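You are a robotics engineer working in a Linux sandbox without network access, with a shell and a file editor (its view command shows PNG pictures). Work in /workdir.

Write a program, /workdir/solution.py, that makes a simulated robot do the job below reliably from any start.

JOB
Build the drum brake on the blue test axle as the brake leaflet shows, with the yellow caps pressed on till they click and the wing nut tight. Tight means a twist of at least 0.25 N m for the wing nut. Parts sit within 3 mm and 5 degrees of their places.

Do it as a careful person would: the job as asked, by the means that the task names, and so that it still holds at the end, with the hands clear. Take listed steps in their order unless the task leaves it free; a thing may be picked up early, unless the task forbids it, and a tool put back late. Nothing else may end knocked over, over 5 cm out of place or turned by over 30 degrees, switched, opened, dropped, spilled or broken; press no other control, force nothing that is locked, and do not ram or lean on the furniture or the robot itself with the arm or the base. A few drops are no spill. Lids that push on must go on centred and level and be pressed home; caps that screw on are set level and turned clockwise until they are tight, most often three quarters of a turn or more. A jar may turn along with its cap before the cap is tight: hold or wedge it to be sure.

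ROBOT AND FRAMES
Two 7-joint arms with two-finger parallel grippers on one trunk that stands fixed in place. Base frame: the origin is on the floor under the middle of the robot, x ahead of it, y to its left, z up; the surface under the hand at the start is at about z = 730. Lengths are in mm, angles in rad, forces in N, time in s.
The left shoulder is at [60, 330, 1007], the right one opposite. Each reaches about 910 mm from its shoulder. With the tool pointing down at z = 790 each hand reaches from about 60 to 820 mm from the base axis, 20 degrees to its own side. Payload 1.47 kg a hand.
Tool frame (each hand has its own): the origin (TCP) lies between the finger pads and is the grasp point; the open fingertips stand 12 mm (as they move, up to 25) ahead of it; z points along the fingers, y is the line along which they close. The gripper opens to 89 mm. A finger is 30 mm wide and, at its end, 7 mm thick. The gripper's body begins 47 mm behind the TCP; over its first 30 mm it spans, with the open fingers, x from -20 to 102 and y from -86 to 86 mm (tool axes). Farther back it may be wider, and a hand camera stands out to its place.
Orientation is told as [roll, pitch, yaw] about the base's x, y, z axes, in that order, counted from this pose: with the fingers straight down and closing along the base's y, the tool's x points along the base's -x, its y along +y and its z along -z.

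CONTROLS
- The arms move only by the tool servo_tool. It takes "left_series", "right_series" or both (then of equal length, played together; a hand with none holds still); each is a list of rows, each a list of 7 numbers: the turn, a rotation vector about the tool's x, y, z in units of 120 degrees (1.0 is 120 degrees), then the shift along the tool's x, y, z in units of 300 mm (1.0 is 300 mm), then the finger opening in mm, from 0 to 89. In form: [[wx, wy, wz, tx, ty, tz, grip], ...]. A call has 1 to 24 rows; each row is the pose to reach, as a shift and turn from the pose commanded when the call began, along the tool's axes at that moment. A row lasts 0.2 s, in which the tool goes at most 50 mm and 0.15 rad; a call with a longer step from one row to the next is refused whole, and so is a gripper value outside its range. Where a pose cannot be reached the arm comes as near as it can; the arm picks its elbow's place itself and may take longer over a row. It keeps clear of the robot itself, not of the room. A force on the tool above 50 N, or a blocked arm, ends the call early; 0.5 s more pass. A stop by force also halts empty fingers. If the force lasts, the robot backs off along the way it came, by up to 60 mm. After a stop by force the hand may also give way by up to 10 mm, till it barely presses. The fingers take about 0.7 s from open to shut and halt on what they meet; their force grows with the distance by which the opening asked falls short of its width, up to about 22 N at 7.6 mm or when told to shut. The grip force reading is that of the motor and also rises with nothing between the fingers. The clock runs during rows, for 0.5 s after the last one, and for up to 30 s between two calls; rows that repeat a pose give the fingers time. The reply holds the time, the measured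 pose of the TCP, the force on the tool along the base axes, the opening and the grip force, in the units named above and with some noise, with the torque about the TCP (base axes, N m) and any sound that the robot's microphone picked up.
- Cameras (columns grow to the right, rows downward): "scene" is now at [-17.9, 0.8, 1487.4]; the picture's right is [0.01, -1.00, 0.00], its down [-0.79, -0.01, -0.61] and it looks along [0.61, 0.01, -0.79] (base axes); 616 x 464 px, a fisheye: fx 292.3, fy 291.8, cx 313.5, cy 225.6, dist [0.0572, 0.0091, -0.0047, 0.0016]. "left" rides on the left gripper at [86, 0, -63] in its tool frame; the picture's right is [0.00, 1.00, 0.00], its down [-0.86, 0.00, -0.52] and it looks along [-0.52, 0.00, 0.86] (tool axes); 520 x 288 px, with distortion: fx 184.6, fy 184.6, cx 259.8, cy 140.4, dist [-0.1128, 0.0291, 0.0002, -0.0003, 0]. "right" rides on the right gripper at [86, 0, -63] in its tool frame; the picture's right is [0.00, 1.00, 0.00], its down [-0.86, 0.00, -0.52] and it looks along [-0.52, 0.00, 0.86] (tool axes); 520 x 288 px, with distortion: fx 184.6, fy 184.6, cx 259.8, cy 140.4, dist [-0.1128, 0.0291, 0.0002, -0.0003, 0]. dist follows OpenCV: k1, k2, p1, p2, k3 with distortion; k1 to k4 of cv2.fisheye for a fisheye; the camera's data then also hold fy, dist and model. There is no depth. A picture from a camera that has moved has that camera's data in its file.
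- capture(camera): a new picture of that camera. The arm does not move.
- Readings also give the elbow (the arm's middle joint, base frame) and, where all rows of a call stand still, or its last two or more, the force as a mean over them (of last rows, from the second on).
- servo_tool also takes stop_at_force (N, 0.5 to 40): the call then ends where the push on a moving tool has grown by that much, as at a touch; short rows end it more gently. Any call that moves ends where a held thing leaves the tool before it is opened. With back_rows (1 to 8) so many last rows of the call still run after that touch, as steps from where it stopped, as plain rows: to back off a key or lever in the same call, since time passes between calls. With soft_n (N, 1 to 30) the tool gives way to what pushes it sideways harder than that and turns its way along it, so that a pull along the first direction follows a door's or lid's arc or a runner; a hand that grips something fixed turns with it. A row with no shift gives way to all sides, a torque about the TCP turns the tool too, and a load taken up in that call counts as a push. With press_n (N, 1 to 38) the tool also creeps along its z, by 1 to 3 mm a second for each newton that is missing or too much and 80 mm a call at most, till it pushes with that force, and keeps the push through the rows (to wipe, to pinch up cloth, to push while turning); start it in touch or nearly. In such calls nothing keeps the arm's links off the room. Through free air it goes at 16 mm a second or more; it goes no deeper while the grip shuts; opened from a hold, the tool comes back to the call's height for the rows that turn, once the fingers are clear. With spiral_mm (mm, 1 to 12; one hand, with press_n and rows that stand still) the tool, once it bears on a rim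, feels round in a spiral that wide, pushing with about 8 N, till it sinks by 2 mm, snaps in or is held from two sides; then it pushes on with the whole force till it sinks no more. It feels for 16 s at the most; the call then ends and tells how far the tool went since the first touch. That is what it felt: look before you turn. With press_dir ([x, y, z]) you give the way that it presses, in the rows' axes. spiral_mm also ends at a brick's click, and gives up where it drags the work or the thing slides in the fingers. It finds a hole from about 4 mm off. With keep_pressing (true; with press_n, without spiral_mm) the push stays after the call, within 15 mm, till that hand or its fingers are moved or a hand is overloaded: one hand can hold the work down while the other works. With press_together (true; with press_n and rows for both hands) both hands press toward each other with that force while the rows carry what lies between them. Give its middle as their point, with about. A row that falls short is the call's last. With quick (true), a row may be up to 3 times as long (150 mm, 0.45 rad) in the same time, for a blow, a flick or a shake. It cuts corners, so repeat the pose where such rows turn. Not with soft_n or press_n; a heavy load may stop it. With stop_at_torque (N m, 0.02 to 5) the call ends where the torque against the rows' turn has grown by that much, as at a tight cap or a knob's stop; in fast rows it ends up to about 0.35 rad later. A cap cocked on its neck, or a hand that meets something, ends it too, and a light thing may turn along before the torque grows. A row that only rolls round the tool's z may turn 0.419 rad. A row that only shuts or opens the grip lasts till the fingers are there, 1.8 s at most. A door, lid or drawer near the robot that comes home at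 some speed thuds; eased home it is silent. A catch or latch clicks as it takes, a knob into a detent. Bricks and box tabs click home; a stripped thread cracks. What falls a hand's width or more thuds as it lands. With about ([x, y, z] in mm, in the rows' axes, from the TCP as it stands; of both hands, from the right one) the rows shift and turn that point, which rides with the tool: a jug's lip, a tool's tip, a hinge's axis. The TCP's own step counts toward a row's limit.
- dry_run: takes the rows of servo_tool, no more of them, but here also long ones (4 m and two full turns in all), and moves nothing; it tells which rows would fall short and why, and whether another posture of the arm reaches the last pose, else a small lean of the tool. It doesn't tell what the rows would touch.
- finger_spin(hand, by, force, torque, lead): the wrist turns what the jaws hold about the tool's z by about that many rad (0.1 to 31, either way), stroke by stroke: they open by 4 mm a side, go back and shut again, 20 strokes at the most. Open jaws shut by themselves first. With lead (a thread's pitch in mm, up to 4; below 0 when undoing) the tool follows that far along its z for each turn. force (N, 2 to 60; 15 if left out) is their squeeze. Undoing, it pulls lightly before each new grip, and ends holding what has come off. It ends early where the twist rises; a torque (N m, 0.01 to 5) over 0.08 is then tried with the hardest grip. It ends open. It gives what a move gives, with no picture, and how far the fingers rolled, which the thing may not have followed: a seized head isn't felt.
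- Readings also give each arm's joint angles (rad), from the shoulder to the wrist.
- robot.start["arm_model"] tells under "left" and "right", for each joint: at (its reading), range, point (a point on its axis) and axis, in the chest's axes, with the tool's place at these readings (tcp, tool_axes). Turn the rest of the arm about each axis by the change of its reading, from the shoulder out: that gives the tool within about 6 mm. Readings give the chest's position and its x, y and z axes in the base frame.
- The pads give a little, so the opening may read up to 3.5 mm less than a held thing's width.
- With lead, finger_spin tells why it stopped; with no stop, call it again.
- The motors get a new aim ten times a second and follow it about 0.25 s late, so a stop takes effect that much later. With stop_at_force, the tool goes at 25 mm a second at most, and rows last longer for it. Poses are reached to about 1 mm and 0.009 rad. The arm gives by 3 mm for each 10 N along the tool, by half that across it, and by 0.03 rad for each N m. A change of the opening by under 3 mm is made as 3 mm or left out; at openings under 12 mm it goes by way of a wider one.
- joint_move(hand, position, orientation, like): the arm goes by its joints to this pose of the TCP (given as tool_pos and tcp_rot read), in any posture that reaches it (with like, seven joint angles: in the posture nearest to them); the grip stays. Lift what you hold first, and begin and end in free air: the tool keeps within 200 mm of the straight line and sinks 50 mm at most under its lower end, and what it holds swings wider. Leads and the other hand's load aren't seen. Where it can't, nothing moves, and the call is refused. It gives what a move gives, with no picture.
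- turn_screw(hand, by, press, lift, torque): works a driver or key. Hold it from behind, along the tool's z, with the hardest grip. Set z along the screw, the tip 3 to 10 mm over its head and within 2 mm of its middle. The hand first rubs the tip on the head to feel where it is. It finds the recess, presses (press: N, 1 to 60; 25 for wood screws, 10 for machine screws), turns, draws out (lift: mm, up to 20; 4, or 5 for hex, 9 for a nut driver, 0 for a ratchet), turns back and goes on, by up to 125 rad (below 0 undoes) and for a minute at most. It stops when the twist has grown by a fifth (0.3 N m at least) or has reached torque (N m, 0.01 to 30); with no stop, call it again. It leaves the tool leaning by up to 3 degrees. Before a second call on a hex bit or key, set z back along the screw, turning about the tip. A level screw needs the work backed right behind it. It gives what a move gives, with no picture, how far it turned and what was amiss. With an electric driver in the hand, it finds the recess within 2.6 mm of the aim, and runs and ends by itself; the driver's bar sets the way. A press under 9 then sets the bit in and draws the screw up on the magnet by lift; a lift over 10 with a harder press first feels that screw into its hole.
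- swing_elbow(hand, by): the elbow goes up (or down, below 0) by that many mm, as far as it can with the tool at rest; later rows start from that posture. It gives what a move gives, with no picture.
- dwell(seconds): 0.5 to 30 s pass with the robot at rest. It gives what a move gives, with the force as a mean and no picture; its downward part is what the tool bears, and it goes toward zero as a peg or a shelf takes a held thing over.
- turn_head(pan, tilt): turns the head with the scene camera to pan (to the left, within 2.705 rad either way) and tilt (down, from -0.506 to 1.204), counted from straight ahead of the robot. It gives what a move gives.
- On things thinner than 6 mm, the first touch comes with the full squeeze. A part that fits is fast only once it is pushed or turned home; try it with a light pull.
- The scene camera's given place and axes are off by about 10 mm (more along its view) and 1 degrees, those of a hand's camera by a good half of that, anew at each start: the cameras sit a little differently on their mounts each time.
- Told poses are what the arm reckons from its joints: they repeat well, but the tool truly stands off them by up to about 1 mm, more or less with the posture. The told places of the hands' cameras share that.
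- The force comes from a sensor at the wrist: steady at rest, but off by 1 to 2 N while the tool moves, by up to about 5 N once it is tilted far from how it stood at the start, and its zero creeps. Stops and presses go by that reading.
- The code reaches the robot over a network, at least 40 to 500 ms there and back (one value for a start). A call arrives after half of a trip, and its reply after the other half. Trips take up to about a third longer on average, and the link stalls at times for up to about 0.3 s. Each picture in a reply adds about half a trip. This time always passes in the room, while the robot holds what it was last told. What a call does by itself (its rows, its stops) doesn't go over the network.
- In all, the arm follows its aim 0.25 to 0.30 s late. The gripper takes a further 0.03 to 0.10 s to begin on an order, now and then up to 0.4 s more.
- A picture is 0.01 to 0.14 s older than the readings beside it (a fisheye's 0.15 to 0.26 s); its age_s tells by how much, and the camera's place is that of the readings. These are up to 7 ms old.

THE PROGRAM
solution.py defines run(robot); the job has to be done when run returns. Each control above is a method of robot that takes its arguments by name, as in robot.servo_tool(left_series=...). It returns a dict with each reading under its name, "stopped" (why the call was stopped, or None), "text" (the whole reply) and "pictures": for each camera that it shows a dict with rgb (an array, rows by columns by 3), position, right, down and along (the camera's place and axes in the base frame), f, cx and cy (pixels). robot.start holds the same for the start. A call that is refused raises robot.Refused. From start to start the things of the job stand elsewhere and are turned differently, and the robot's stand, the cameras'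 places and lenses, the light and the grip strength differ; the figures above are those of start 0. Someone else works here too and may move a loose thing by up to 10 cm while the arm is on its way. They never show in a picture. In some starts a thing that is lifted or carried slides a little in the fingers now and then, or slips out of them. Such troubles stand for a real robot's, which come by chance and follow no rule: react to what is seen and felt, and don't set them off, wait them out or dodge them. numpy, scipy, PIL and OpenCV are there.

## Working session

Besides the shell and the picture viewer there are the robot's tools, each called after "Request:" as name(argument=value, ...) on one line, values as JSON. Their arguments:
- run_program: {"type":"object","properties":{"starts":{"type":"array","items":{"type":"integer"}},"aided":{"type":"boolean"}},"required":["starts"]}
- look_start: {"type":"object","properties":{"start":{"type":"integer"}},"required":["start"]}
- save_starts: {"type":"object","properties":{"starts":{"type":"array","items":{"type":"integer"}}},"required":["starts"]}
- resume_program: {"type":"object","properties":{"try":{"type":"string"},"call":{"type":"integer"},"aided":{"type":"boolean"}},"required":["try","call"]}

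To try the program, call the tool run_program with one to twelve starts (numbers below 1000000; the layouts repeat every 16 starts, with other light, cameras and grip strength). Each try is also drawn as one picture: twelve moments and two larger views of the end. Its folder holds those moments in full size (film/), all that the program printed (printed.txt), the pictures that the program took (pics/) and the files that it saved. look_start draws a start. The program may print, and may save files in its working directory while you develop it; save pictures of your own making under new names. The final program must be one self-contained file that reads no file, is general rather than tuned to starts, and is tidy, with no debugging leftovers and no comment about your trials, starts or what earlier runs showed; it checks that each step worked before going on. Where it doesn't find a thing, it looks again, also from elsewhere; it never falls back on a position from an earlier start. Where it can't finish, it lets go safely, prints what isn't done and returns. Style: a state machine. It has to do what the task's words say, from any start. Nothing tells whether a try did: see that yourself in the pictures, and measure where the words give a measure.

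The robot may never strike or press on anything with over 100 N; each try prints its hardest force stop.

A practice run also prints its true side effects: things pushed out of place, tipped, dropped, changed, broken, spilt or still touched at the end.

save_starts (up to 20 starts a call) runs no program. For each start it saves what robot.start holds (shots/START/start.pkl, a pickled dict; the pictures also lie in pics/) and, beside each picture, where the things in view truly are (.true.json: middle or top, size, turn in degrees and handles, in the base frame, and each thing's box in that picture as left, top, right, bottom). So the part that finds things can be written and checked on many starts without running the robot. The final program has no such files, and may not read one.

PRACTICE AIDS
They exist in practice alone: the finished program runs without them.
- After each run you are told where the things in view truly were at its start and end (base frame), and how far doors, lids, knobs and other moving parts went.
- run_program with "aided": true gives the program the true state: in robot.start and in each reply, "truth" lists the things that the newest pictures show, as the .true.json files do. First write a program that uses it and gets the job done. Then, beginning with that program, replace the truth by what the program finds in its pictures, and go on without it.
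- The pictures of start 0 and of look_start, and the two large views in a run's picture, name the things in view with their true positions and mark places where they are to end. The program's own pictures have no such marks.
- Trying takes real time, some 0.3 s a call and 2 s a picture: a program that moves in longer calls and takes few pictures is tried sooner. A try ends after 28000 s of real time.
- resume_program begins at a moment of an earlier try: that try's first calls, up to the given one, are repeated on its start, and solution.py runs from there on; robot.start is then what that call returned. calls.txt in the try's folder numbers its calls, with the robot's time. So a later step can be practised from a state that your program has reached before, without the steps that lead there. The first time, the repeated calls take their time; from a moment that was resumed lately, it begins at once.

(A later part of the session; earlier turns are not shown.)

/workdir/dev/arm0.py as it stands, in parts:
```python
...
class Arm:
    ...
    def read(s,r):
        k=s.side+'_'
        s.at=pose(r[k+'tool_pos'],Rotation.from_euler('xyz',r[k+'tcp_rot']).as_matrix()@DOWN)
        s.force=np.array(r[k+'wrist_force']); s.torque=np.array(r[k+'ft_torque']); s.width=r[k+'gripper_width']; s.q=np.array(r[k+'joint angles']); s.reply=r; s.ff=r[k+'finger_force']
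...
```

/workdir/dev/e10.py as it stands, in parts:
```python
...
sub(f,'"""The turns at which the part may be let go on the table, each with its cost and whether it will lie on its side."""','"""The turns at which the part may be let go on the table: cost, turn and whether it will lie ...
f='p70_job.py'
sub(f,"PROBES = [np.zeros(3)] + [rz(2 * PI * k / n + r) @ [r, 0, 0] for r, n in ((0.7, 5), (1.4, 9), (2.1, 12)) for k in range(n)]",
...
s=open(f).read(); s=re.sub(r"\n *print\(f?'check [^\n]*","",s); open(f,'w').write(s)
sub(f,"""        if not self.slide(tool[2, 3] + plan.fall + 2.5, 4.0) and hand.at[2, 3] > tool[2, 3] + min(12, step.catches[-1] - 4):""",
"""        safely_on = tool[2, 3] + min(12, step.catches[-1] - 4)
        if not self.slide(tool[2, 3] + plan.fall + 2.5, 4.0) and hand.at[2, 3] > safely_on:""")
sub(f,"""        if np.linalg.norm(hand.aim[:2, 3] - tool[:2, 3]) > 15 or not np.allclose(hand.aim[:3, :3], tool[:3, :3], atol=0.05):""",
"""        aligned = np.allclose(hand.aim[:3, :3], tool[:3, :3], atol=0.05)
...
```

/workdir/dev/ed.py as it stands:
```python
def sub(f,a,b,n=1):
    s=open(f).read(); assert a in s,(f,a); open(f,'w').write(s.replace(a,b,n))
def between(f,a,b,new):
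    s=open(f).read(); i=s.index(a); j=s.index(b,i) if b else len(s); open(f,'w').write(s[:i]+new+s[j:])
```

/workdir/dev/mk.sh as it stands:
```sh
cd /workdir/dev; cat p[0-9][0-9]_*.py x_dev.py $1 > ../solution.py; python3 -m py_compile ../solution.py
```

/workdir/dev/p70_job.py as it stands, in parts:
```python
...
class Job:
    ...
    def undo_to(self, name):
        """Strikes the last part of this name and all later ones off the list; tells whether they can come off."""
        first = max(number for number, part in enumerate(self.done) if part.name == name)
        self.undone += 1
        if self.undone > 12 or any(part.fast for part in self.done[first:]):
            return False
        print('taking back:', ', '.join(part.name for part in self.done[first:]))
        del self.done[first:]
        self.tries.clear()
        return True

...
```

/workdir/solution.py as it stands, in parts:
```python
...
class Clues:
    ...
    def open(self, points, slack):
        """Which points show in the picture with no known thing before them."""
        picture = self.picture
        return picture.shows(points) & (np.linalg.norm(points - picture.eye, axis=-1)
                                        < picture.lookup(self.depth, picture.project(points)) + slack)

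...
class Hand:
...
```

```bash
cd /workdir/dev; cat p60_plan.py; for f in /workdir/runs/0{39,41,42}_*/trace.txt; do grep -c "^TURN_IN_PLACE.*drum" $f; done | tr '\n' ' '
```

```text
# ---------------------------------------------------------------------------
# Choosing a grasp that works both where a part lies and where it is to go.
# ---------------------------------------------------------------------------

Grasp = namedtuple('Grasp', 'tool centre width plain cost')
Plan = namedtuple('Plan', 'cost hand grasp opening twin goal fall release')
MOST_LEAN = rad(69)
WOUND_BACK = rad(272)  # The wrist's angle from which it has the travel to screw the nut down.


@cache
def grasps(kind):
    """All ways to hold a kind of part; tool is the tool's pose in the part's frame."""
    found = []
    for number, (centre, axis, width) in enumerate(kind.grips):
        unusual = number > 0 and kind.spins in (1, 2) and kind.name != 'plate'
        for y in np.outer((1, -1), axis):
            z = unit(y * y[2] - UP) if abs(y[2]) < 0.99 else np.array([1.0, 0, 0])
            for pitch in np.radians(np.arange(0, 360, 11.25)):
                R = np.column_stack([np.cross(y, z), y, z]) @ ry(pitch)
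                found += [Grasp(pose(centre - R @ [offset, 0, fingertip(width) - bite], R), np.array(centre, float),
                                width, number == 0 and offset == 0, 0.06 * abs(offset) + 0.25 * rank + 0.3 * unusual)
                          for offset in (0, -6, 6, -11, 11) for rank, bite in enumerate(kind.bites)]
    return found


def hold_of(shape, grasp):
    """How far inside the rims of both pads a grasp has the part; 0 if the fingers cannot shut on it."""
    local, boxes = apply(inv(grasp.tool), shape.points), finger_boxes(grasp.width + 1.5)
    if ((local[:, None] > boxes[:, 0]) & (local[:, None] < boxes[:, 1])).all(2).any():
        return 0.0
    inside = np.minimum(fingertip(grasp.width) - local[:, 2], 15 - np.abs(local[:, 0]))
    return min(inside[np.abs(side * local[:, 1] - grasp.width / 2) < 3].max(initial=0) for side in (-1, 1))


@cache
def hand_boxes(width, opening, margin):
    """The room that the hand takes up while its fingers go from one width to the other."""
    fingers = [finger_boxes(gap) + [[-spare, -spare, 0], [spare, spare, 0.2]]
               for gap in np.linspace(width, opening, 3) for spare in [min(margin, (gap - width) / 2 + 0.8)]]
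    return np.vstack(fingers + [grown(BODY_BOXES, margin)])


def lean(T):
    return math.acos(np.clip(-T[2, 2], -1, 1))


class Planner:
    """Plans for one part, among the points of all other things."""

    def __init__(self, part, hands, obstacles, failed):
        self.part, self.kind, self.hands, self.obstacles, self.failed = part, part.kind, hands, obstacles, failed
        self.own = apply(part.T, part.shape.points)
        self.tall = obstacles[obstacles[:, 2] > TABLE + 20][::7]

    def strain(self, hand, T):
        """What a pose costs the arm, or None."""
        slack = min(hand.slack(T), hand.slack(shifted(T, 45 * UP)))
        if slack <= 0 or lean(T) > MOST_LEAN or lean(T) > 0.6 and hand.forearm_meets(T, self.tall):
            return None
        return lean(T) + 0.015 * max(0, 40 - slack)

    def opening(self, grasp):
        """How wide the fingers can come down round the part and what that costs, or None."""
        tool, room = self.part.T @ grasp.tool, None
        for spare, margin, cost in ((4, 0, 2.0), (6, 0.8, 1.0), (9, 2, 0.4), (14, 4, 0)):
            opening = min(WIDE, grasp.width + spare)
            if rise(tool, hand_boxes(grasp.width, opening, margin), self.obstacles) > 0:
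                break
            if rise(tool, hand_boxes(opening, opening, 0), self.own) <= 0:
                room = opening, cost
        hold = hold_of(self.kind.shape, grasp) if room else 0
        return (room[0], room[1] + 0.3 * max(0, 4.5 - hold)) if hold > 1.4 else None

    def picks(self, worth):
        """The grasps that an arm can take where the part lies, the cheapest first; worth adds to their cost."""
        choices = []
        for number, grasp in enumerate(grasps(self.kind)):
            tool = self.part.T @ grasp.tool
            if lean(tool) < MOST_LEAN and abs(tool[2, 1]) < 0.6:
                lowest = tool[2, 3] + fingertip(grasp.width) * tool[2, 2] - 15 * abs(tool[2, 0])
                extra = worth(grasp) if lowest > TABLE else None
                for hand, bias in self.hands if extra is not None else ():
                    strain = self.strain(hand, tool)
                    if strain is not None:
                        doubt = sum(0.4 * np.allclose(plan.grasp.tool[:3, :3], grasp.tool[:3, :3], atol=0.1) + 0.15
                                    for plan in self.failed if plan.hand is hand)
                        choices.append((grasp.cost + strain + extra + bias + doubt + abs(tool[2, 1]), hand, number))
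        openings = cache(lambda number: self.opening(grasps(self.kind)[number]))
        for cost, hand, number in sorted(choices, key=lambda choice: choice[0]):
            room = openings(number)
            if room:
                yield cost + room[1], hand, grasps(self.kind)[number], room[0]

    def best(self, worth, finish):
        plans = []
        for number, (cost, hand, grasp, opening) in enumerate(self.picks(worth)):
            plans += [Plan(cost + extra, hand, grasp, opening, *rest) for extra, *rest in finish(hand, grasp)]
            if number > 120 or plans and number > 24:
                break
        return min(plans, key=lambda plan: plan.cost, default=None)

    def to_seat(self, step, seat):
        """A plan that takes the part straight to its seat, or None."""
        kind = self.kind
        turns = [rz(rad(a)) for a in range(0, 360, 15)] if step.name == 'nut' else kind.twins
        twins = [kind.about_middle(R) for R in turns]

        def worth(grasp):
            least = min(lean(pose(R=flip) @ grasp.tool) for flip in kind.flips)
            return 2 * least if least <= step.lean and (grasp.plain or step.lean > 0.01) else None

        def finish(hand, grasp):
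            wrist, choices = hand.wrist_turn(self.part.T @ grasp.tool), []
            for twin in twins:
                tool = seat @ twin @ grasp.tool
                strain, turned = self.strain(hand, tool), hand.wrist_turn(tool)
                if strain is not None and lean(tool) <= step.lean + 0.01:
                    if step.name != 'nut':
                        choices.append((strain + 0.12 * abs(turned - wrist), twin, tool))
                    elif (abs(turned - WOUND_BACK) < rad(20)
                          and all(hand.slack(tool @ pose(R=rz(a))) > 0 for a in (1.5, 3, 4))):
                        choices.append((strain + abs(turned - WOUND_BACK), twin, tool))
            for cost, twin, tool in sorted(choices, key=lambda choice: choice[0])[:8]:
                for spare, margin, extra in ((10, 2, 0), (6, 0.8, 0.4)):
                    release = min(WIDE, grasp.width + spare)
                    fall = max(0, rise(tool, hand_boxes(grasp.width, release, margin), self.obstacles))
                    if fall <= step.fall:
                        yield cost + extra + 0.15 * fall, twin, None, fall, release

        return self.best(worth, finish)

    def follow_up(self, goal):
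        """What it will cost to take a part that is not upright from the side, as the hand must to stand it up."""
        ways = [flip[:, 2] for flip in self.kind.flips] if abs(goal[2, 2]) < 0.9 else [(0, 1, 0), (0, -1, 0)]
        above = apply(goal, self.kind.shape.middle) + 20 * UP
        tools = [pose(above, rz(heading(goal[:3, :3] @ way)) @ ry(rad(58)) @ DOWN) for way in ways]
        strains = [(self.strain(hand, tool), tool) for tool in tools for hand, _ in self.hands]
        return min((strain - 1 for strain, tool in strains
                    if strain is not None and rise(tool, grown(BODY_BOXES, 8), self.tall, TABLE - 99) <= 0),
                   default=2.5)

    def endings(self):
        """The turns at which the part may be let go on the table: cost, turn and whether it will lie on its side."""
        kind, R = self.kind, self.part.T[:3, :3]
        for down in {tuple(np.round(twin @ -rest[2], 2) + 0.0) for rest in kind.rests for twin in kind.twins}:
            down = unit(np.array(down))
            awry = min(math.acos(np.clip(-(flip @ down)[2], -1, 1)) for flip in kind.flips)
            for short in np.arange(0, kind.topple * (awry < 0.1) + 0.01, 0.2):
                for side in np.arange(0, 2 * PI, PI / 8) if short else [0]:
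                    up = -resting(down).T @ rz(side) @ rx(short) @ -UP
                    swing = math.acos(np.clip(up @ R[2], -1, 1))
                    if swing < 2 * MOST_LEAN:
                        yield 4.5 * awry + 1.8 * short + 0.3 * swing, resting(-R @ up) @ R, awry > 0.7

    def to_table(self, spots, anyhow=False):
        """A plan that sets the part down on a free spot, as nearly upright as the arm can manage or anyhow, or None."""
        kind = self.kind
        most_fall = 14 if anyhow else 1.5 + 12 * kind.topple
        costs, turns, lying = map(np.array, zip(*([(0, self.part.T[:3, :3], False)] if anyhow else self.endings())))
        depths = np.array([kind.depth(R) for R in turns])

        @cache
        def corners(width):
            return box_corners(hand_boxes(width, min(WIDE, width + 10), 0)).reshape(-1, 3)

        def options(grasp):
            """For each target, its cost and how far the part has to fall at the end."""
            leans = np.arccos(np.clip(-turns[:, 2] @ grasp.tool[:3, 2], -1, 1))
            lowest = (turns[:, 2] @ (apply(grasp.tool, corners(grasp.width)) - kind.shape.middle).T).min(1)
            falls = np.maximum(0, 0.3 - lowest - depths)
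            return np.where((leans < MOST_LEAN) & (falls < most_fall), costs + 0.2 * falls + leans, np.inf), falls

        def worth(grasp):
            least = options(grasp)[0].min()
            return least if np.isfinite(least) else None

        def finish(hand, grasp):
            wrist, (prices, falls), choices = hand.wrist_turn(self.part.T @ grasp.tool), options(grasp), []
            for k in prices.argsort()[:2]:
                for extra, spot in spots if np.isfinite(prices[k]) else ():
                    for yaw in np.radians(np.arange(0, 360, 30)):
                        goal = pose(spot + depths[k] * UP - rz(yaw) @ turns[k] @ kind.shape.middle, rz(yaw) @ turns[k])
                        tool = shifted(goal @ grasp.tool, falls[k] * UP)
                        strain = self.strain(hand, tool)
                        if strain is not None:
                            strain += 0.15 * abs(hand.wrist_turn(tool) - wrist) + (lying[k] and self.follow_up(goal))
                            choices.append((prices[k] - prices.min() + extra + strain, goal, falls[k]))
            release = min(WIDE, grasp.width + 10)
            boxes = hand_boxes(grasp.width, release, 5)
            for cost, goal, fall in sorted(choices, key=lambda choice: choice[0])[:25]:
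                if rise(goal @ grasp.tool, boxes, self.obstacles, TABLE - 99) <= fall:
                    yield cost, np.eye(4), goal, fall, release
                    return

        return self.best(worth, finish)
2 1 1 0 1 0 0 0 2 4 1 1 0 2 1 0 1 1 2 3 1 1 2 
```

```bash
cd /workdir/dev; python3 - <<'E'
from ed import *
sub('p70_job.py','''        """Strikes the last part of this name and all later ones off the list; tells whether they can come off."""
        first = max(number for number, part in enumerate(self.done) if part.name == name)
        self.undone += 1
        if self.undone > 12 or any(part.fast for part in self.done[first:]):
            return False
''','''        """Strikes the last part of this name and all later ones off the list, unless that was done too often."""
        first = max(number for number, part in enumerate(self.done) if part.name == name)
        self.undone += 1
        if self.undone > 12:
            return False
''')
E
cat > x_weak.py <<'E'

_bd = Hand.bear_down
def _bd2(s, force, rows, **o):
    if force == 16 and rows == 12 and len(_JOB.done) == 7 + (s.robot.start['t'] > -1 and int(_JOB.axle[0, 3] / 25 + .5) % 4 == 0): force = 1
    return _bd(s, force, rows, **o)
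Hand.bear_down = _bd2
E
python3 lint.py; sh mk.sh x_weak.py; python3 -c "import ast;ast.parse(open('/workdir/solution.py').read())"; tail -8 ../solution.py
```

```text
unused: []
local limbs ['eye', 'step']
local tones ['layer']
    _pk.dump(dict(states=_STATES, pics=_PICS, ground=g and g.__dict__), open('states.pkl', 'wb'))
    _print('left', 13 - len(j.done), 'rss', _rs.getrusage(0).ru_maxrss // 1024, 'cpu %.0f' % (_tm.process_time() - _T0), 'real %.0f' % (_tm.time() - _R0), _tm.strftime('%H:%M'))

_bd = Hand.bear_down
def _bd2(s, force, rows, **o):
    if force == 16 and rows == 12 and len(_JOB.done) == 7 + (s.robot.start['t'] > -1 and int(_JOB.axle[0, 3] / 25 + .5) % 4 == 0): force = 1
    return _bd(s, force, rows, **o)
Hand.bear_down = _bd2
```

Request:
run_program(starts=[416,417,418,419,420,421,422,423])

```text
start 416: the program ran to its end; ended at 4808 s after 3389 calls; force stops 0; side effects: none; picture: runs/043_start416/film.png
truly, at the start (base frame, mm): backing plate middle [354.0, 282.0, 749.0], turned 97.0 degrees; brake cam middle [375.0, 116.0, 752.0], turned 75.0 degrees; leading shoe middle [314.0, -53.0, 741.0], turned -180.0 degrees; trailing shoe middle [334.0, -175.0, 741.0], turned -5.0 degrees; return spring middle [528.0, 171.0, 735.0], turned 45.0 degrees; return spring middle [452.0, -276.0, 745.0], turned -153.0 degrees; link plate middle [523.0, -154.0, 749.0], turned -91.0 degrees; axle sleeve middle [590.0, 21.0, 744.0], turned 95.0 degrees; brake drum middle [564.0, 301.0, 756.0], turned -96.0 degrees; axle washer middle [524.0, -91.0, 749.0], turned -91.0 degrees; pin cap middle [674.0, -294.0, 736.0], turned -129.0 degrees; pin cap middle [376.0, -319.0, 736.0], turned 67.0 degrees; wing nut middle [596.0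, -311.0, 744.0], turned 92.0 degrees; brake parts board middle [523.0, -179.0, 747.0], turned -91.0 degrees; brake leaflet middle [769.0, -9.0, 863.0], turned -86.0 degrees
truly, at the end (base frame, mm): backing plate middle [459.0, 39.0, 779.0], turned -90.0 degrees; brake cam middle [418.0, 50.0, 767.0], turned -90.0 degrees; leading shoe middle [461.0, 21.0, 776.0], turned -89.0 degrees; trailing shoe middle [460.0, 79.0, 776.0], turned -89.0 degrees; return spring middle [438.0, 49.0, 780.0], turned -89.0 degrees; return spring middle [482.0, 50.0, 780.0], turned -89.0 degrees; link plate middle [501.0, 50.0, 788.0], turned -89.0 degrees; axle sleeve middle [460.0, 50.0, 790.0], turned 97.0 degrees; brake drum middle [460.0, 50.0, 796.0], turned -162.0 degrees; axle washer middle [460.0, 50.0, 823.0], turned -76.0 degrees; pin cap middle [501.0, 63.0, 796.0], turned -81.0 degrees; pin cap middle [501.0, 37.0, 796.0], turned 114.0 degrees; wing nut middle [460.0, 50.0, 837.0], turned 29.0 degrees; red tape gun middle [443.0, 492.0, 759.0], turned 5.0 degrees; brown carton back bottom flap middle [331.0, 720.0, 741.0], turned to 0.0 degrees (shut 90.0, open 0.0); brown carton back wall middle [420.0, 720.0, 741.0], turned to 178.0 degrees (shut 90.0, open 0.0)
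truly, parts that move: brown carton right bottom flap turns from 90 (shut) to 0 (open) degrees: -0 at the start, -0 to -0 on the way, -0 at the end; brown carton right wall turns from 90 (shut) to 0 (open) degrees: 2 at the start, 2 to 2 on the way, 2 at the end; brown carton back bottom flap turns from 90 (shut) to 0 (open) degrees: 0 at the start, 0 to 0 on the way, 0 at the end; brown carton back wall turns from 90 (shut) to 0 (open) degrees: 178 at the start, 178 to 178 on the way, 178 at the end; brown carton right top flap turns from 90 (shut) to 0 (open) degrees: -0 at the start, -0 to -0 on the way, -0 at the end; brown carton back top flap turns from 90 (shut) to 0 (open) degrees: 0 at the start, 0 to 0 on the way, 0 at the end
the cam slipped out
taking back: plate
the leading shoe slipped out
drop_on: the spring has shifted in the fingers
the spring slipped out
taking back: trailing shoe
taking back: leading shoe
taking back: spring
taking back: trailing shoe
taking back: leading shoe
taking back: cam
taking back: plate
the trailing shoe slipped out
the drum slipped out
the nut slipped out
pick: the fingers stopped at 36.9 mm
pick: the fingers stopped at 36.9 mm
wing nut tightened to 0.69 N m
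left 0 rss 694 cpu 913 real 4010 19:58

start 417: the program ran to its end; ended at 1675 s after 1167 calls; force stops 0; side effects: none; picture: runs/043_start417/film.png
truly, at the start (base frame, mm): backing plate middle [285.0, 145.0, 749.0], turned -176.0 degrees; brake cam middle [551.0, 111.0, 752.0], turned 50.0 degrees; leading shoe middle [263.0, -149.0, 741.0], turned 96.0 degrees; trailing shoe middle [271.0, -10.0, 741.0], turned 137.0 degrees; return spring middle [323.0, -319.0, 735.0], turned 112.0 degrees; return spring middle [524.0, -96.0, 735.0], turned -32.0 degrees; link plate middle [467.0, -217.0, 749.0], turned -85.0 degrees; axle sleeve middle [342.0, -228.0, 744.0], turned -160.0 degrees; brake drum middle [458.0, 144.0, 756.0], turned 90.0 degrees; axle washer middle [461.0, -155.0, 749.0], turned -85.0 degrees; pin cap middle [228.0, -260.0, 736.0], turned 130.0 degrees; pin cap middle [512.0, -280.0, 746.0], turned -83.0 degrees; wing nut middle [455.0, 0.0, 750.0], turned -22.0 degrees; brake parts board middle [469.0, -242.0, 747.0], turned -85.0 degrees; brake leaflet middle [721.0, -72.0, 863.0], turned -78.0 degrees
truly, at the end (base frame, mm): backing plate middle [410.0, -11.0, 779.0], turned -91.0 degrees; brake cam middle [368.0, 1.0, 767.0], turned 89.0 degrees; leading shoe middle [411.0, -29.0, 776.0], turned -91.0 degrees; trailing shoe middle [412.0, 29.0, 776.0], turned -91.0 degrees; return spring middle [433.0, 0.0, 780.0], turned 90.0 degrees; return spring middle [389.0, 0.0, 780.0], turned -91.0 degrees; link plate middle [453.0, -1.0, 788.0], turned -91.0 degrees; axle sleeve middle [410.0, 0.0, 790.0], turned -128.0 degrees; brake drum middle [410.0, 0.0, 796.0], turned 53.0 degrees; axle washer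 middle [410.0, 0.0, 823.0], turned -70.0 degrees; pin cap middle [453.0, 12.0, 796.0], turned 159.0 degrees; pin cap middle [452.0, -14.0, 796.0], turned -55.0 degrees; wing nut middle [410.0, 0.0, 837.0], turned 109.0 degrees; red tape gun middle [393.0, 442.0, 759.0], turned 5.0 degrees; brown carton back bottom flap middle [281.0, 670.0, 741.0], turned to 0.0 degrees (shut 90.0, open 0.0); brown carton back wall middle [370.0, 670.0, 741.0], turned to 178.0 degrees (shut 90.0, open 0.0)
truly, parts that move: brown carton right bottom flap turns from 90 (shut) to 0 (open) degrees: -0 at the start, -0 to -0 on the way, -0 at the end; brown carton right wall turns from 90 (shut) to 0 (open) degrees: 2 at the start, 2 to 2 on the way, 2 at the end; brown carton back bottom flap turns from 90 (shut) to 0 (open) degrees: 0 at the start, 0 to 0 on the way, 0 at the end; brown carton back wall turns from 90 (shut) to 0 (open) degrees: 178 at the start, 178 to 178 on the way, 178 at the end; brown carton right top flap turns from 90 (shut) to 0 (open) degrees: -0 at the start, -0 to -0 on the way, -0 at the end; brown carton back top flap turns from 90 (shut) to 0 (open) degrees: 0 at the start, 0 to 0 on the way, 0 at the end
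the nut slipped out
wing nut tightened to 0.46 N m
left 0 rss 518 cpu 173 real 1510 19:17

start 418: the program ran to its end; ended at 1555 s after 1083 calls; force stops 0; side effects: none; picture: runs/043_start418/film.png
truly, at the start (base frame, mm): backing plate middle [279.0, 188.0, 749.0], turned 80.0 degrees; brake cam middle [192.0, -69.0, 752.0], turned -92.0 degrees; leading shoe middle [271.0, -321.0, 741.0], turned 145.0 degrees; trailing shoe middle [266.0, 9.0, 741.0], turned -169.0 degrees; return spring middle [260.0, -167.0, 735.0], turned 159.0 degrees; return spring middle [274.0, -89.0, 735.0], turned -156.0 degrees; link plate middle [478.0, -214.0, 749.0], turned -88.0 degrees; axle sleeve middle [406.0, -234.0, 754.0], turned 132.0 degrees; brake drum middle [495.0, 194.0, 756.0], turned -23.0 degrees; axle washer middle [476.0, -151.0, 749.0], turned -88.0 degrees; pin cap middle [416.0, -380.0, 736.0], turned -132.0 degrees; pin cap middle [434.0, -29.0, 744.0], turned -93.0 degrees; wing nut middle [360.0, -320.0, 742.0], turned -123.0 degrees; brake leaflet middle [719.0, -73.0, 863.0], turned -87.0 degrees; brake parts board middle [478.0, -239.0, 747.0], turned -88.0 degrees
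truly, at the end (base frame, mm): backing plate middle [410.0, -11.0, 779.0], turned -89.0 degrees; brake cam middle [368.0, -1.0, 767.0], turned -88.0 degrees; leading shoe middle [411.0, -29.0, 776.0], turned -89.0 degrees; trailing shoe middle [410.0, 29.0, 776.0], turned -88.0 degrees; return spring middle [432.0, 1.0, 780.0], turned 90.0 degrees; return spring middle [388.0, 0.0, 780.0], turned -89.0 degrees; link plate middle [451.0, 1.0, 788.0], turned -89.0 degrees; axle sleeve middle [411.0, 0.0, 790.0], turned 162.0 degrees; brake drum middle [410.0, 0.0, 796.0], turned -18.0 degrees; axle washer middle [410.0, 0.0, 823.0], turned -77.0 degrees; pin cap middle [451.0, 14.0, 796.0], turned -101.0 degrees; pin cap middle [452.0, -12.0, 796.0], turned -95.0 degrees; wing nut middle [410.0, 0.0, 837.0], turned 111.0 degrees; red tape gun middle [393.0, 442.0, 759.0], turned 5.0 degrees; brown carton back bottom flap middle [281.0, 670.0, 741.0], turned to 0.0 degrees (shut 90.0, open 0.0); brown carton back wall middle [370.0, 670.0, 741.0], turned to 178.0 degrees (shut 90.0, open 0.0)
truly, parts that move: brown carton back bottom flap turns from 90 (shut) to 0 (open) degrees: 0 at the start, 0 to 0 on the way, 0 at the end; brown carton back wall turns from 90 (shut) to 0 (open) degrees: 178 at the start, 178 to 178 on the way, 178 at the end; brown carton right wall turns from 90 (shut) to 0 (open) degrees: 2 at the start, 2 to 2 on the way, 2 at the end; brown carton right bottom flap turns from 90 (shut) to 0 (open) degrees: -0 at the start, -0 to -0 on the way, -0 at the end; brown carton right top flap turns from 90 (shut) to 0 (open) degrees: -0 at the start, -0 to -0 on the way, -0 at the end; brown carton back top flap turns from 90 (shut) to 0 (open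) degrees: 0 at the start, 0 to 0 on the way, 0 at the end
wing nut tightened to 0.58 N m
left 0 rss 531 cpu 157 real 1433 19:16

start 419: the program ran to its end; ended at 2111 s after 1219 calls; force stops 0; side effects: none; picture: runs/043_start419/film.png
truly, at the start (base frame, mm): backing plate middle [273.0, 309.0, 749.0], turned -47.0 degrees; brake cam middle [243.0, -181.0, 752.0], turned -53.0 degrees; leading shoe middle [262.0, -251.0, 741.0], turned 80.0 degrees; trailing shoe middle [235.0, 97.0, 741.0], turned 3.0 degrees; return spring middle [558.0, 120.0, 735.0], turned -89.0 degrees; return spring middle [466.0, 87.0, 743.0], turned 155.0 degrees; link plate middle [445.0, -110.0, 749.0], turned -88.0 degrees; axle sleeve middle [527.0, 267.0, 744.0], turned 130.0 degrees; brake drum middle [472.0, 375.0, 756.0], turned -101.0 degrees; axle washer middle [443.0, -47.0, 749.0], turned -88.0 degrees; pin cap middle [528.0, 79.0, 736.0], turned 89.0 degrees; pin cap middle [388.0, 56.0, 744.0], turned 17.0 degrees; wing nut middle [614.0, -141.0, 742.0], turned 127.0 degrees; brake leaflet middle [721.0, 154.0, 863.0], turned -95.0 degrees; brake parts board middle [446.0, -135.0, 747.0], turned -88.0 degrees; red tape gun middle [393.0, 542.0, 759.0], turned 5.0 degrees
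truly, at the end (base frame, mm): backing plate middle [409.0, 89.0, 779.0], turned -90.0 degrees; brake cam middle [368.0, 100.0, 767.0], turned -90.0 degrees; leading shoe middle [410.0, 71.0, 776.0], turned -90.0 degrees; trailing shoe middle [410.0, 130.0, 776.0], turned -90.0 degrees; return spring middle [432.0, 100.0, 780.0], turned -90.0 degrees; return spring middle [388.0, 100.0, 780.0], turned 90.0 degrees; link plate middle [451.0, 101.0, 788.0], turned -90.0 degrees; axle sleeve middle [410.0, 101.0, 790.0], turned 102.0 degrees; brake drum middle [410.0, 100.0, 796.0], turned -163.0 degrees; axle washer middle [410.0, 100.0, 823.0], turned -73.0 degrees; pin cap middle [451.0, 113.0, 796.0], turned 90.0 degrees; pin cap middle [451.0, 87.0, 796.0], turned 63.0 degrees; wing nut middle [410.0, 100.0, 837.0], turned -56.0 degrees; red tape gun middle [393.0, 542.0, 759.0], turned 5.0 degrees; brake parts board middle [446.0, -135.0, 747.0], turned -88.0 degrees; brown carton back bottom flap middle [281.0, 770.0, 741.0], turned to 0.0 degrees (shut 90.0, open 0.0)
truly, parts that move: brown carton right bottom flap turns from 90 (shut) to 0 (open) degrees: -0 at the start, -0 to -0 on the way, -0 at the end; brown carton right wall turns from 90 (shut) to 0 (open) degrees: 2 at the start, 2 to 2 on the way, 2 at the end; brown carton back bottom flap turns from 90 (shut) to 0 (open) degrees: 0 at the start, 0 to 0 on the way, 0 at the end; brown carton back wall turns from 90 (shut) to 0 (open) degrees: 178 at the start, 178 to 178 on the way, 178 at the end; brown carton right top flap turns from 90 (shut) to 0 (open) degrees: -0 at the start, -0 to -0 on the way, -0 at the end; brown carton back top flap turns from 90 (shut) to 0 (open) degrees: 0 at the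 start, 0 to 0 on the way, 0 at the end
wing nut tightened to 0.60 N m
left 0 rss 509 cpu 181 real 1639 19:19

start 420: the program ran to its end; ended at 1705 s after 1196 calls; force stops 0; side effects: none; picture: runs/043_start420/film.png
truly, at the start (base frame, mm): backing plate middle [447.0, 206.0, 749.0], turned 129.0 degrees; brake cam middle [725.0, -264.0, 762.0], turned 96.0 degrees; leading shoe middle [440.0, -258.0, 741.0], turned 1.0 degrees; trailing shoe middle [475.0, -110.0, 741.0], turned -117.0 degrees; return spring middle [732.0, 74.0, 735.0], turned -2.0 degrees; return spring middle [641.0, -286.0, 745.0], turned -26.0 degrees; link plate middle [660.0, -210.0, 749.0], turned -90.0 degrees; axle sleeve middle [780.0, -295.0, 744.0], turned 173.0 degrees; brake drum middle [682.0, 245.0, 756.0], turned -118.0 degrees; axle washer middle [660.0, -147.0, 749.0], turned -90.0 degrees; pin cap middle [535.0, -370.0, 736.0], turned -33.0 degrees; pin cap middle [519.0, -250.0, 736.0], turned 124.0 degrees; wing nut middle [866.0, -242.0, 742.0], turned -71.0 degrees; brake parts board middle [660.0, -235.0, 747.0], turned -90.0 degrees
truly, at the end (base frame, mm): backing plate middle [609.0, -11.0, 779.0], turned -90.0 degrees; brake cam middle [567.0, 0.0, 767.0], turned 90.0 degrees; leading shoe middle [610.0, -29.0, 776.0], turned -90.0 degrees; trailing shoe middle [611.0, 30.0, 776.0], turned -90.0 degrees; return spring middle [588.0, 0.0, 780.0], turned -90.0 degrees; return spring middle [632.0, 1.0, 780.0], turned -90.0 degrees; link plate middle [651.0, 0.0, 788.0], turned -90.0 degrees; axle sleeve middle [610.0, 0.0, 790.0], turned -147.0 degrees; brake drum middle [610.0, 0.0, 796.0], turned -164.0 degrees;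 axle washer middle [610.0, 1.0, 823.0], turned -74.0 degrees; pin cap middle [651.0, 13.0, 796.0], turned -3.0 degrees; pin cap middle [651.0, -13.0, 796.0], turned 138.0 degrees; wing nut middle [610.0, 0.0, 837.0], turned 92.0 degrees; brown carton right bottom flap middle [485.0, 635.0, 734.0], turned to -0.0 degrees (shut 90.0, open 0.0); brown carton back bottom flap middle [481.0, 670.0, 741.0], turned to 0.0 degrees (shut 90.0, open 0.0); red tape gun middle [593.0, 442.0, 759.0], turned 5.0 degrees
truly, parts that move: brown carton right bottom flap turns from 90 (shut) to 0 (open) degrees: -0 at the start, -0 to -0 on the way, -0 at the end; brown carton back bottom flap turns from 90 (shut) to 0 (open) degrees: 0 at the start, 0 to 0 on the way, 0 at the end; brown carton right wall turns from 90 (shut) to 0 (open) degrees: 2 at the start, 2 to 2 on the way, 2 at the end; brown carton right top flap turns from 90 (shut) to 0 (open) degrees: -0 at the start, -0 to -0 on the way, -0 at the end; light switch rocker turns from -7 (shut) to 7 (open) degrees: 7 at the start, 7 to 7 on the way, 7 at the end; brown carton back wall turns from 90 (shut) to 0 (open) degrees: 178 at the start, 178 to 178 on the way, 178 at the end; brown carton back top flap turns from 90 (shut) to 0 (open) degrees: 0 at the start, 0 to 0 on the way, 0 at the end
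pick: the fingers stopped at 0.0 mm
the sleeve slipped out
wing nut tightened to 0.59 N m
left 0 rss 505 cpu 188 real 1365 19:14

start 421: the program ran to its end; ended at 1669 s after 1176 calls; force stops 0; side effects: none; picture: runs/043_start421/film.png
truly, at the start (base frame, mm): backing plate middle [370.0, 152.0, 749.0], turned 10.0 degrees; brake cam middle [689.0, -394.0, 752.0], turned 136.0 degrees; leading shoe middle [337.0, -366.0, 741.0], turned 99.0 degrees; trailing shoe middle [373.0, -113.0, 741.0], turned 156.0 degrees; return spring middle [301.0, -175.0, 735.0], turned -87.0 degrees; return spring middle [478.0, -79.0, 743.0], turned 9.0 degrees; link plate middle [513.0, -275.0, 749.0], turned -92.0 degrees; axle sleeve middle [497.0, 27.0, 744.0], turned 101.0 degrees; brake drum middle [541.0, 123.0, 756.0], turned -91.0 degrees; axle washer middle [515.0, -212.0, 749.0], turned -92.0 degrees; pin cap middle [613.0, -55.0, 736.0], turned 118.0 degrees; pin cap middle [310.0, -269.0, 736.0], turned -162.0 degrees; wing nut middle [621.0, -130.0, 742.0], turned 70.0 degrees; brake parts board middle [512.0, -300.0, 747.0], turned -92.0 degrees; red tape gun middle [494.0, 392.0, 759.0], turned 5.0 degrees
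truly, at the end (base frame, mm): backing plate middle [509.0, -61.0, 779.0], turned -90.0 degrees; brake cam middle [468.0, -50.0, 767.0], turned 91.0 degrees; leading shoe middle [510.0, -79.0, 776.0], turned -90.0 degrees; trailing shoe middle [511.0, -21.0, 776.0], turned -90.0 degrees; return spring middle [531.0, -50.0, 780.0], turned -90.0 degrees; return spring middle [488.0, -50.0, 780.0], turned -90.0 degrees; link plate middle [551.0, -50.0, 788.0], turned -90.0 degrees; axle sleeve middle [510.0, -50.0, 790.0], turned 100.0 degrees; brake drum middle [510.0, -50.0, 796.0], turned -90.0 degrees; pin cap middle [552.0, -63.0, 796.0], turned 119.0 degrees; pin cap middle [551.0, -37.0, 796.0], turned -147.0 degrees; wing nut middle [510.0, -50.0, 837.0], turned -87.0 degrees; red tape gun middle [494.0, 392.0, 759.0], turned 5.0 degrees; brown carton back bottom flap middle [381.0, 620.0, 741.0], turned to 0.0 degrees (shut 90.0, open 0.0); brown carton back wall middle [470.0, 620.0, 741.0], turned to 178.0 degrees (shut 90.0, open 0.0); brake parts board middle [512.0, -300.0, 747.0], turned -92.0 degrees
truly, parts that move: brown carton right bottom flap turns from 90 (shut) to 0 (open) degrees: -0 at the start, -0 to -0 on the way, -0 at the end; brown carton back bottom flap turns from 90 (shut) to 0 (open) degrees: 0 at the start, 0 to 0 on the way, 0 at the end; brown carton right wall turns from 90 (shut) to 0 (open) degrees: 2 at the start, 2 to 2 on the way, 2 at the end; brown carton right top flap turns from 90 (shut) to 0 (open) degrees: -0 at the start, -0 to -0 on the way, -0 at the end; brown carton back wall turns from 90 (shut) to 0 (open) degrees: 178 at the start, 178 to 178 on the way, 178 at the end
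wing nut tightened to 0.64 N m
left 0 rss 506 cpu 175 real 1412 19:16

start 422: the program ran to its end; ended at 1807 s after 1190 calls; force stops 0; side effects: none; picture: runs/043_start422/film.png
truly, at the start (base frame, mm): backing plate middle [324.0, 310.0, 749.0], turned 101.0 degrees; brake cam middle [487.0, 168.0, 760.0], turned 99.0 degrees; leading shoe middle [332.0, -160.0, 741.0], turned 82.0 degrees; trailing shoe middle [326.0, -63.0, 741.0], turned 60.0 degrees; return spring middle [391.0, 107.0, 740.0], turned 174.0 degrees; return spring middle [315.0, 58.0, 735.0], turned -107.0 degrees; link plate middle [522.0, -51.0, 749.0], turned -91.0 degrees; axle sleeve middle [505.0, 266.0, 744.0], turned 35.0 degrees; brake drum middle [524.0, 368.0, 756.0], turned -179.0 degrees; axle washer middle [524.0, 12.0, 749.0], turned -91.0 degrees; pin cap middle [578.0, -95.0, 746.0], turned -82.0 degrees; pin cap middle [455.0, -214.0, 736.0], turned 4.0 degrees; wing nut middle [473.0, 103.0, 750.0], turned -99.0 degrees; brake parts board middle [522.0, -76.0, 747.0], turned -91.0 degrees
truly, at the end (base frame, mm): backing plate middle [459.0, 139.0, 779.0], turned -90.0 degrees; brake cam middle [418.0, 150.0, 767.0], turned 90.0 degrees; leading shoe middle [461.0, 121.0, 776.0], turned -90.0 degrees; trailing shoe middle [461.0, 179.0, 776.0], turned -90.0 degrees; return spring middle [438.0, 150.0, 780.0], turned -90.0 degrees; return spring middle [482.0, 151.0, 780.0], turned -90.0 degrees; link plate middle [502.0, 150.0, 788.0], turned -90.0 degrees; brake drum middle [459.0, 150.0, 796.0], turned 126.0 degrees; axle washer middle [460.0, 150.0, 823.0], turned -76.0 degrees; pin cap middle [501.0, 137.0, 796.0], turned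 -67.0 degrees; pin cap middle [501.0, 163.0, 796.0], turned 33.0 degrees; wing nut middle [460.0, 150.0, 837.0], turned -128.0 degrees; red tape gun middle [443.0, 592.0, 759.0], turned 5.0 degrees
truly, parts that move: brown carton back bottom flap turns from 90 (shut) to 0 (open) degrees: 0 at the start, 0 to 0 on the way, 0 at the end; brown carton back wall turns from 90 (shut) to 0 (open) degrees: 178 at the start, 178 to 178 on the way, 178 at the end; brown carton right bottom flap turns from 90 (shut) to 0 (open) degrees: -0 at the start, -0 to -0 on the way, -0 at the end; brown carton right wall turns from 90 (shut) to 0 (open) degrees: 2 at the start, 2 to 2 on the way, 2 at the end; brown carton right top flap turns from 90 (shut) to 0 (open) degrees: -0 at the start, -0 to -0 on the way, -0 at the end; light switch rocker turns from -7 (shut) to 7 (open) degrees: 7 at the start, 7 to 7 on the way, 7 at the end; brown carton back top flap turns from 90 (shut) to 0 (open) degrees: 0 at the start, 0 to 0 on the way, 0 at the end
wing nut tightened to 0.49 N m
left 0 rss 649 cpu 196 real 1439 19:16

start 423: the program ran to its end; ended at 5685 s after 3319 calls; force stops 3, the hardest at 50 N; side effects: none; picture: runs/043_start423/film.png
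truly, at the start (base frame, mm): backing plate middle [393.0, 234.0, 749.0], turned 82.0 degrees; brake cam middle [595.0, -6.0, 752.0], turned 117.0 degrees; leading shoe middle [365.0, -276.0, 741.0], turned -12.0 degrees; trailing shoe middle [372.0, 8.0, 741.0], turned -165.0 degrees; return spring middle [467.0, -24.0, 743.0], turned 169.0 degrees; return spring middle [451.0, -116.0, 735.0], turned 177.0 degrees; link plate middle [560.0, -210.0, 749.0], turned -90.0 degrees; axle sleeve middle [390.0, -362.0, 744.0], turned -117.0 degrees; brake drum middle [603.0, 227.0, 756.0], turned 64.0 degrees; axle washer middle [560.0, -147.0, 749.0], turned -90.0 degrees; pin cap middle [596.0, -236.0, 746.0], turned 11.0 degrees; pin cap middle [740.0, -251.0, 736.0], turned 116.0 degrees; wing nut middle [811.0, -285.0, 742.0], turned -150.0 degrees; brake parts board middle [560.0, -235.0, 747.0], turned -90.0 degrees
truly, at the end (base frame, mm): backing plate middle [510.0, -11.0, 779.0], turned -89.0 degrees; brake cam middle [468.0, 0.0, 767.0], turned 91.0 degrees; leading shoe middle [511.0, -29.0, 776.0], turned -90.0 degrees; trailing shoe middle [510.0, 29.0, 776.0], turned -89.0 degrees; return spring middle [532.0, 0.0, 780.0], turned -89.0 degrees; return spring middle [488.0, 0.0, 780.0], turned -89.0 degrees; link plate middle [552.0, 0.0, 788.0], turned -89.0 degrees; axle sleeve middle [510.0, 0.0, 790.0], turned 6.0 degrees; brake drum middle [510.0, 0.0, 796.0], turned 54.0 degrees; axle washer middle [510.0, 0.0, 823.0], turned -75.0 degrees; pin cap middle [551.0, 14.0, 796.0], turned 48.0 degrees; pin cap middle [552.0, -12.0, 796.0], turned 144.0 degrees; wing nut middle [510.0, 0.0, 837.0], turned 112.0 degrees; red tape gun middle [493.0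, 442.0, 759.0], turned 5.0 degrees; brown carton back bottom flap middle [381.0, 670.0, 741.0], turned to 0.0 degrees (shut 90.0, open 0.0); brown carton back wall middle [470.0, 670.0, 741.0], turned to 178.0 degrees (shut 90.0, open 0.0)
truly, parts that move: brown carton right bottom flap turns from 90 (shut) to 0 (open) degrees: -0 at the start, -0 to -0 on the way, -0 at the end; brown carton back bottom flap turns from 90 (shut) to 0 (open) degrees: 0 at the start, 0 to 0 on the way, 0 at the end; brown carton right wall turns from 90 (shut) to 0 (open) degrees: 2 at the start, 2 to 2 on the way, 2 at the end; brown carton back wall turns from 90 (shut) to 0 (open) degrees: 178 at the start, 178 to 178 on the way, 178 at the end; brown carton right top flap turns from 90 (shut) to 0 (open) degrees: -0 at the start, -0 to -0 on the way, -0 at the end; brown carton back top flap turns from 90 (shut) to 0 (open) degrees: 0 at the start, 0 to 0 on the way, 0 at the end
the sleeve slipped out
taking back: cap
taking back: cap
taking back: link
taking back: spring
taking back: spring
taking back: trailing shoe
pick: stopped in row 3 (right hand): the force on the tool passed its limit at 50 N (the readings are from after the stop); the commanded pose is now the measured one
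recover: stopped in row 3 (right hand): the force on the tool passed its limit at 50 N (the readings are from after the stop); the commanded pose is now the measured one
pick: stopped in row 3 (left hand): the force on the tool passed its limit at 50 N (the readings are from after the stop); the commanded pose is now the measured one
taking back: leading shoe
taking back: cam
taking back: plate
the plate slipped out
the cam slipped out
the nut slipped out
wing nut tightened to 0.48 N m
left 0 rss 540 cpu 1249 real 5189 20:18
```

```bash
cd /workdir/dev; timeout 100 python3 st3.py 043; sed -n '/^PRESS/,/^INSPECT/p' /workdir/runs/043_start418/trace.txt | cut -c1-170 | head -40; timeout 100 python3 st2.py | grep "^41[6-9]\|^42[0-3]"
```

```text
043 416 | P0:z92.1,s3 P15:z94.5,s3 SNAP PUSH_CAP
043 416 | P15:z85.4,s4 SNAP 
043 417 | P17:z85.3,s4 SNAP 
043 417 SP2:z88.0,s1 SNAP | P0:z88.3,s1 
043 418 | P16:z84.9,s5 SNAP 
043 418 | P1:z89.5,s0 P16:z94.4,s4 SNAP PUSH_CAP
043 419 RG5.2,0.7,-0.24 | P14:z83.6,s4 SNAP 
043 419 | P0:z93.0,s0 P14:z94.2,s4 SNAP PUSH_CAP
043 420 | P15:z85.2,s3 SNAP 
043 420 | P0:z89.0,s0 P15:z94.2,s3 SNAP PUSH_CAP
043 421 | P16:z85.2,s6 SNAP 
043 421 | P1:z89.3,s0 P16:z93.5,s5 SNAP PUSH_CAP
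043 422 | P1:z89.6,s0 P16:z94.4,s7 SNAP PUSH_CAP
043 422 | P16:z86.6,s4 SNAP 
043 423 | P17:z84.0,s7 SNAP 
043 423 | P0:z89.1,s1 P16:z94.3,s3 SNAP PUSH_CAP
043 423 | P15:z82.5,s4 SNAP 
043 423 | P0:z89.5,s0 P15:z93.6,s4 SNAP PUSH_CAP
PRESS #668 t906 cpu117 cap 
     #669 {'press_n': 16} 12 [12.3 44.  84.9] F [-3.5 -3.4 15.9] M [-80.  70.  20.] w 14.7  snap 
     #670 {} 4 [12.5 41.6 86.6] F [1.7 0.8 3.2] M [-40. -50.   0.] w 14.7   
     #671 {} 3 [13.8 40.2 85.1] F [ 1.4 -0.1  2.8] M [-30.  70. -10.] w 24.4   
     #672 {} 2 [13.7 39.6 87.9] F [0.2 0.2 0.3] M [-20.  30. -10.] w 24.4   
     #673 {} 2 [ 13.9  39.8 110.8] F [0.4 0.  0. ] M [ 0. 60.  0.] w 24.4   
INSPECT #673 t915 cpu117 cap 
PRESS #732 t997 cpu124 cap 
     #733 {'press_n': 1} 12 [-13.4  42.1  89.5] F [0.1 0.1 1.2] M [ 10. -20.   0.] w 14.5   
     #734 {} 3 [-13.2  41.8  89.3] F [ 0.2 -0.1 -0.2] M [30. 20.  0.] w 24.8   
     #735 {} 2 [-13.3  41.5  93.2] F [ 0.3 -0.2 -0.4] M [ 40.  30. -10.] w 24.8   
     #736 {} 3 [-12.9  41.2 139.8] F [ 0.5  0.  -0.5] M [ 10.  70. -10.] w 24.8   
PUSH_CAP #736 t1004 cpu124 cap 
     #738 {} 5 [-12.7  41.6 140.1] F [ 0.3 -0.1  0.1] M [20. 40.  0.] w 0.0   
     #739 {} 3 [-12.4  41.9 110.5] F [0.2 0.2 0. ] M [-20.  20.   0.] w 0.0   
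     #740 {'stop_at_force': 4} 14 [-13.4  42.5  97.2] F [-0.1 -0.8  3.9] M [ 60. -20.   0.] w 0.0   
     #741 {'press_n': 16} 10 [-13.3  44.1  94.4] F [-1.6 -3.4 15.7] M [-70.  10.  10.] w 0.0  snap 
     #742 {} 4 [-13.1  42.2  96. ] F [ 2.1 -0.7  6. ] M [70.  0. 10.] w 0.0   
     #743 {} 2 [-12.9  40.2 110.1] F [-0.2 -0.6  0. ] M [ 90. -30.   0.] w 0.0   
INSPECT #743 t1016 cpu124 cap 
416 y-22 z 74.2->74.1 Fz 0.2 0.0 span 67.0 1.4 SEARCH
416 y-21 z 75.4->75.4 Fz -0.2 0.2 span 67.3 1.3 
416 y 22 z 74.4->74.4 Fz -0.2 0.3 span 67.9 2.8 DECIDE
416 y-22 z 74.0->74.0 Fz 0.0 0.0 span 67.0 1.2 
416 y 22 z 74.8->73.7 Fz -0.1 0.1 span 67.6 3.4 
417 y-21 z 73.9->73.9 Fz 0.7 0.1 span 66.8 2.6 
417 y 22 z 74.3->74.2 Fz -0.2 0.4 span 67.5 2.8 
418 y-22 z 73.1->73.3 Fz 0.1 0.4 span 66.3 1.0 
418 y 22 z 74.8->74.7 Fz -0.1 0.1 span 67.6 0.7 
419 y-22 z 73.9->74.0 Fz -0.6 0.3 span 66.3 1.3 
419 y 23 z 74.1->74.3 Fz 0.0 0.0 span 67.4 1.1 
420 y-22 z 74.6->74.7 Fz 0.0 0.3 span 67.9 1.1 
420 y 21 z 74.2->74.3 Fz 0.2 0.0 span 68.0 0.3 
421 y-22 z 74.6->74.6 Fz 0.0 0.1 span 67.5 1.2 
421 y 23 z 75.3->75.3 Fz 0.3 0.2 span 67.8 1.4 
422 y-22 z 75.5->75.5 Fz 0.0 0.1 span 67.0 1.1 
422 y 22 z 75.6->75.6 Fz 0.1 0.0 span 67.6 0.5 
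423 y-21 z 73.6->73.5 Fz 0.1 0.0 span 66.1 1.2 
423 y 22 z 74.5->74.5 Fz -0.2 -0.1 span 67.6 0.3 
423 y-21 z 74.2->74.1 Fz 0.2 0.2 span 66.2 0.7 
423 y 22 z 74.0->74.1 Fz -0.1 0.2 span 67.3 1.2 
```

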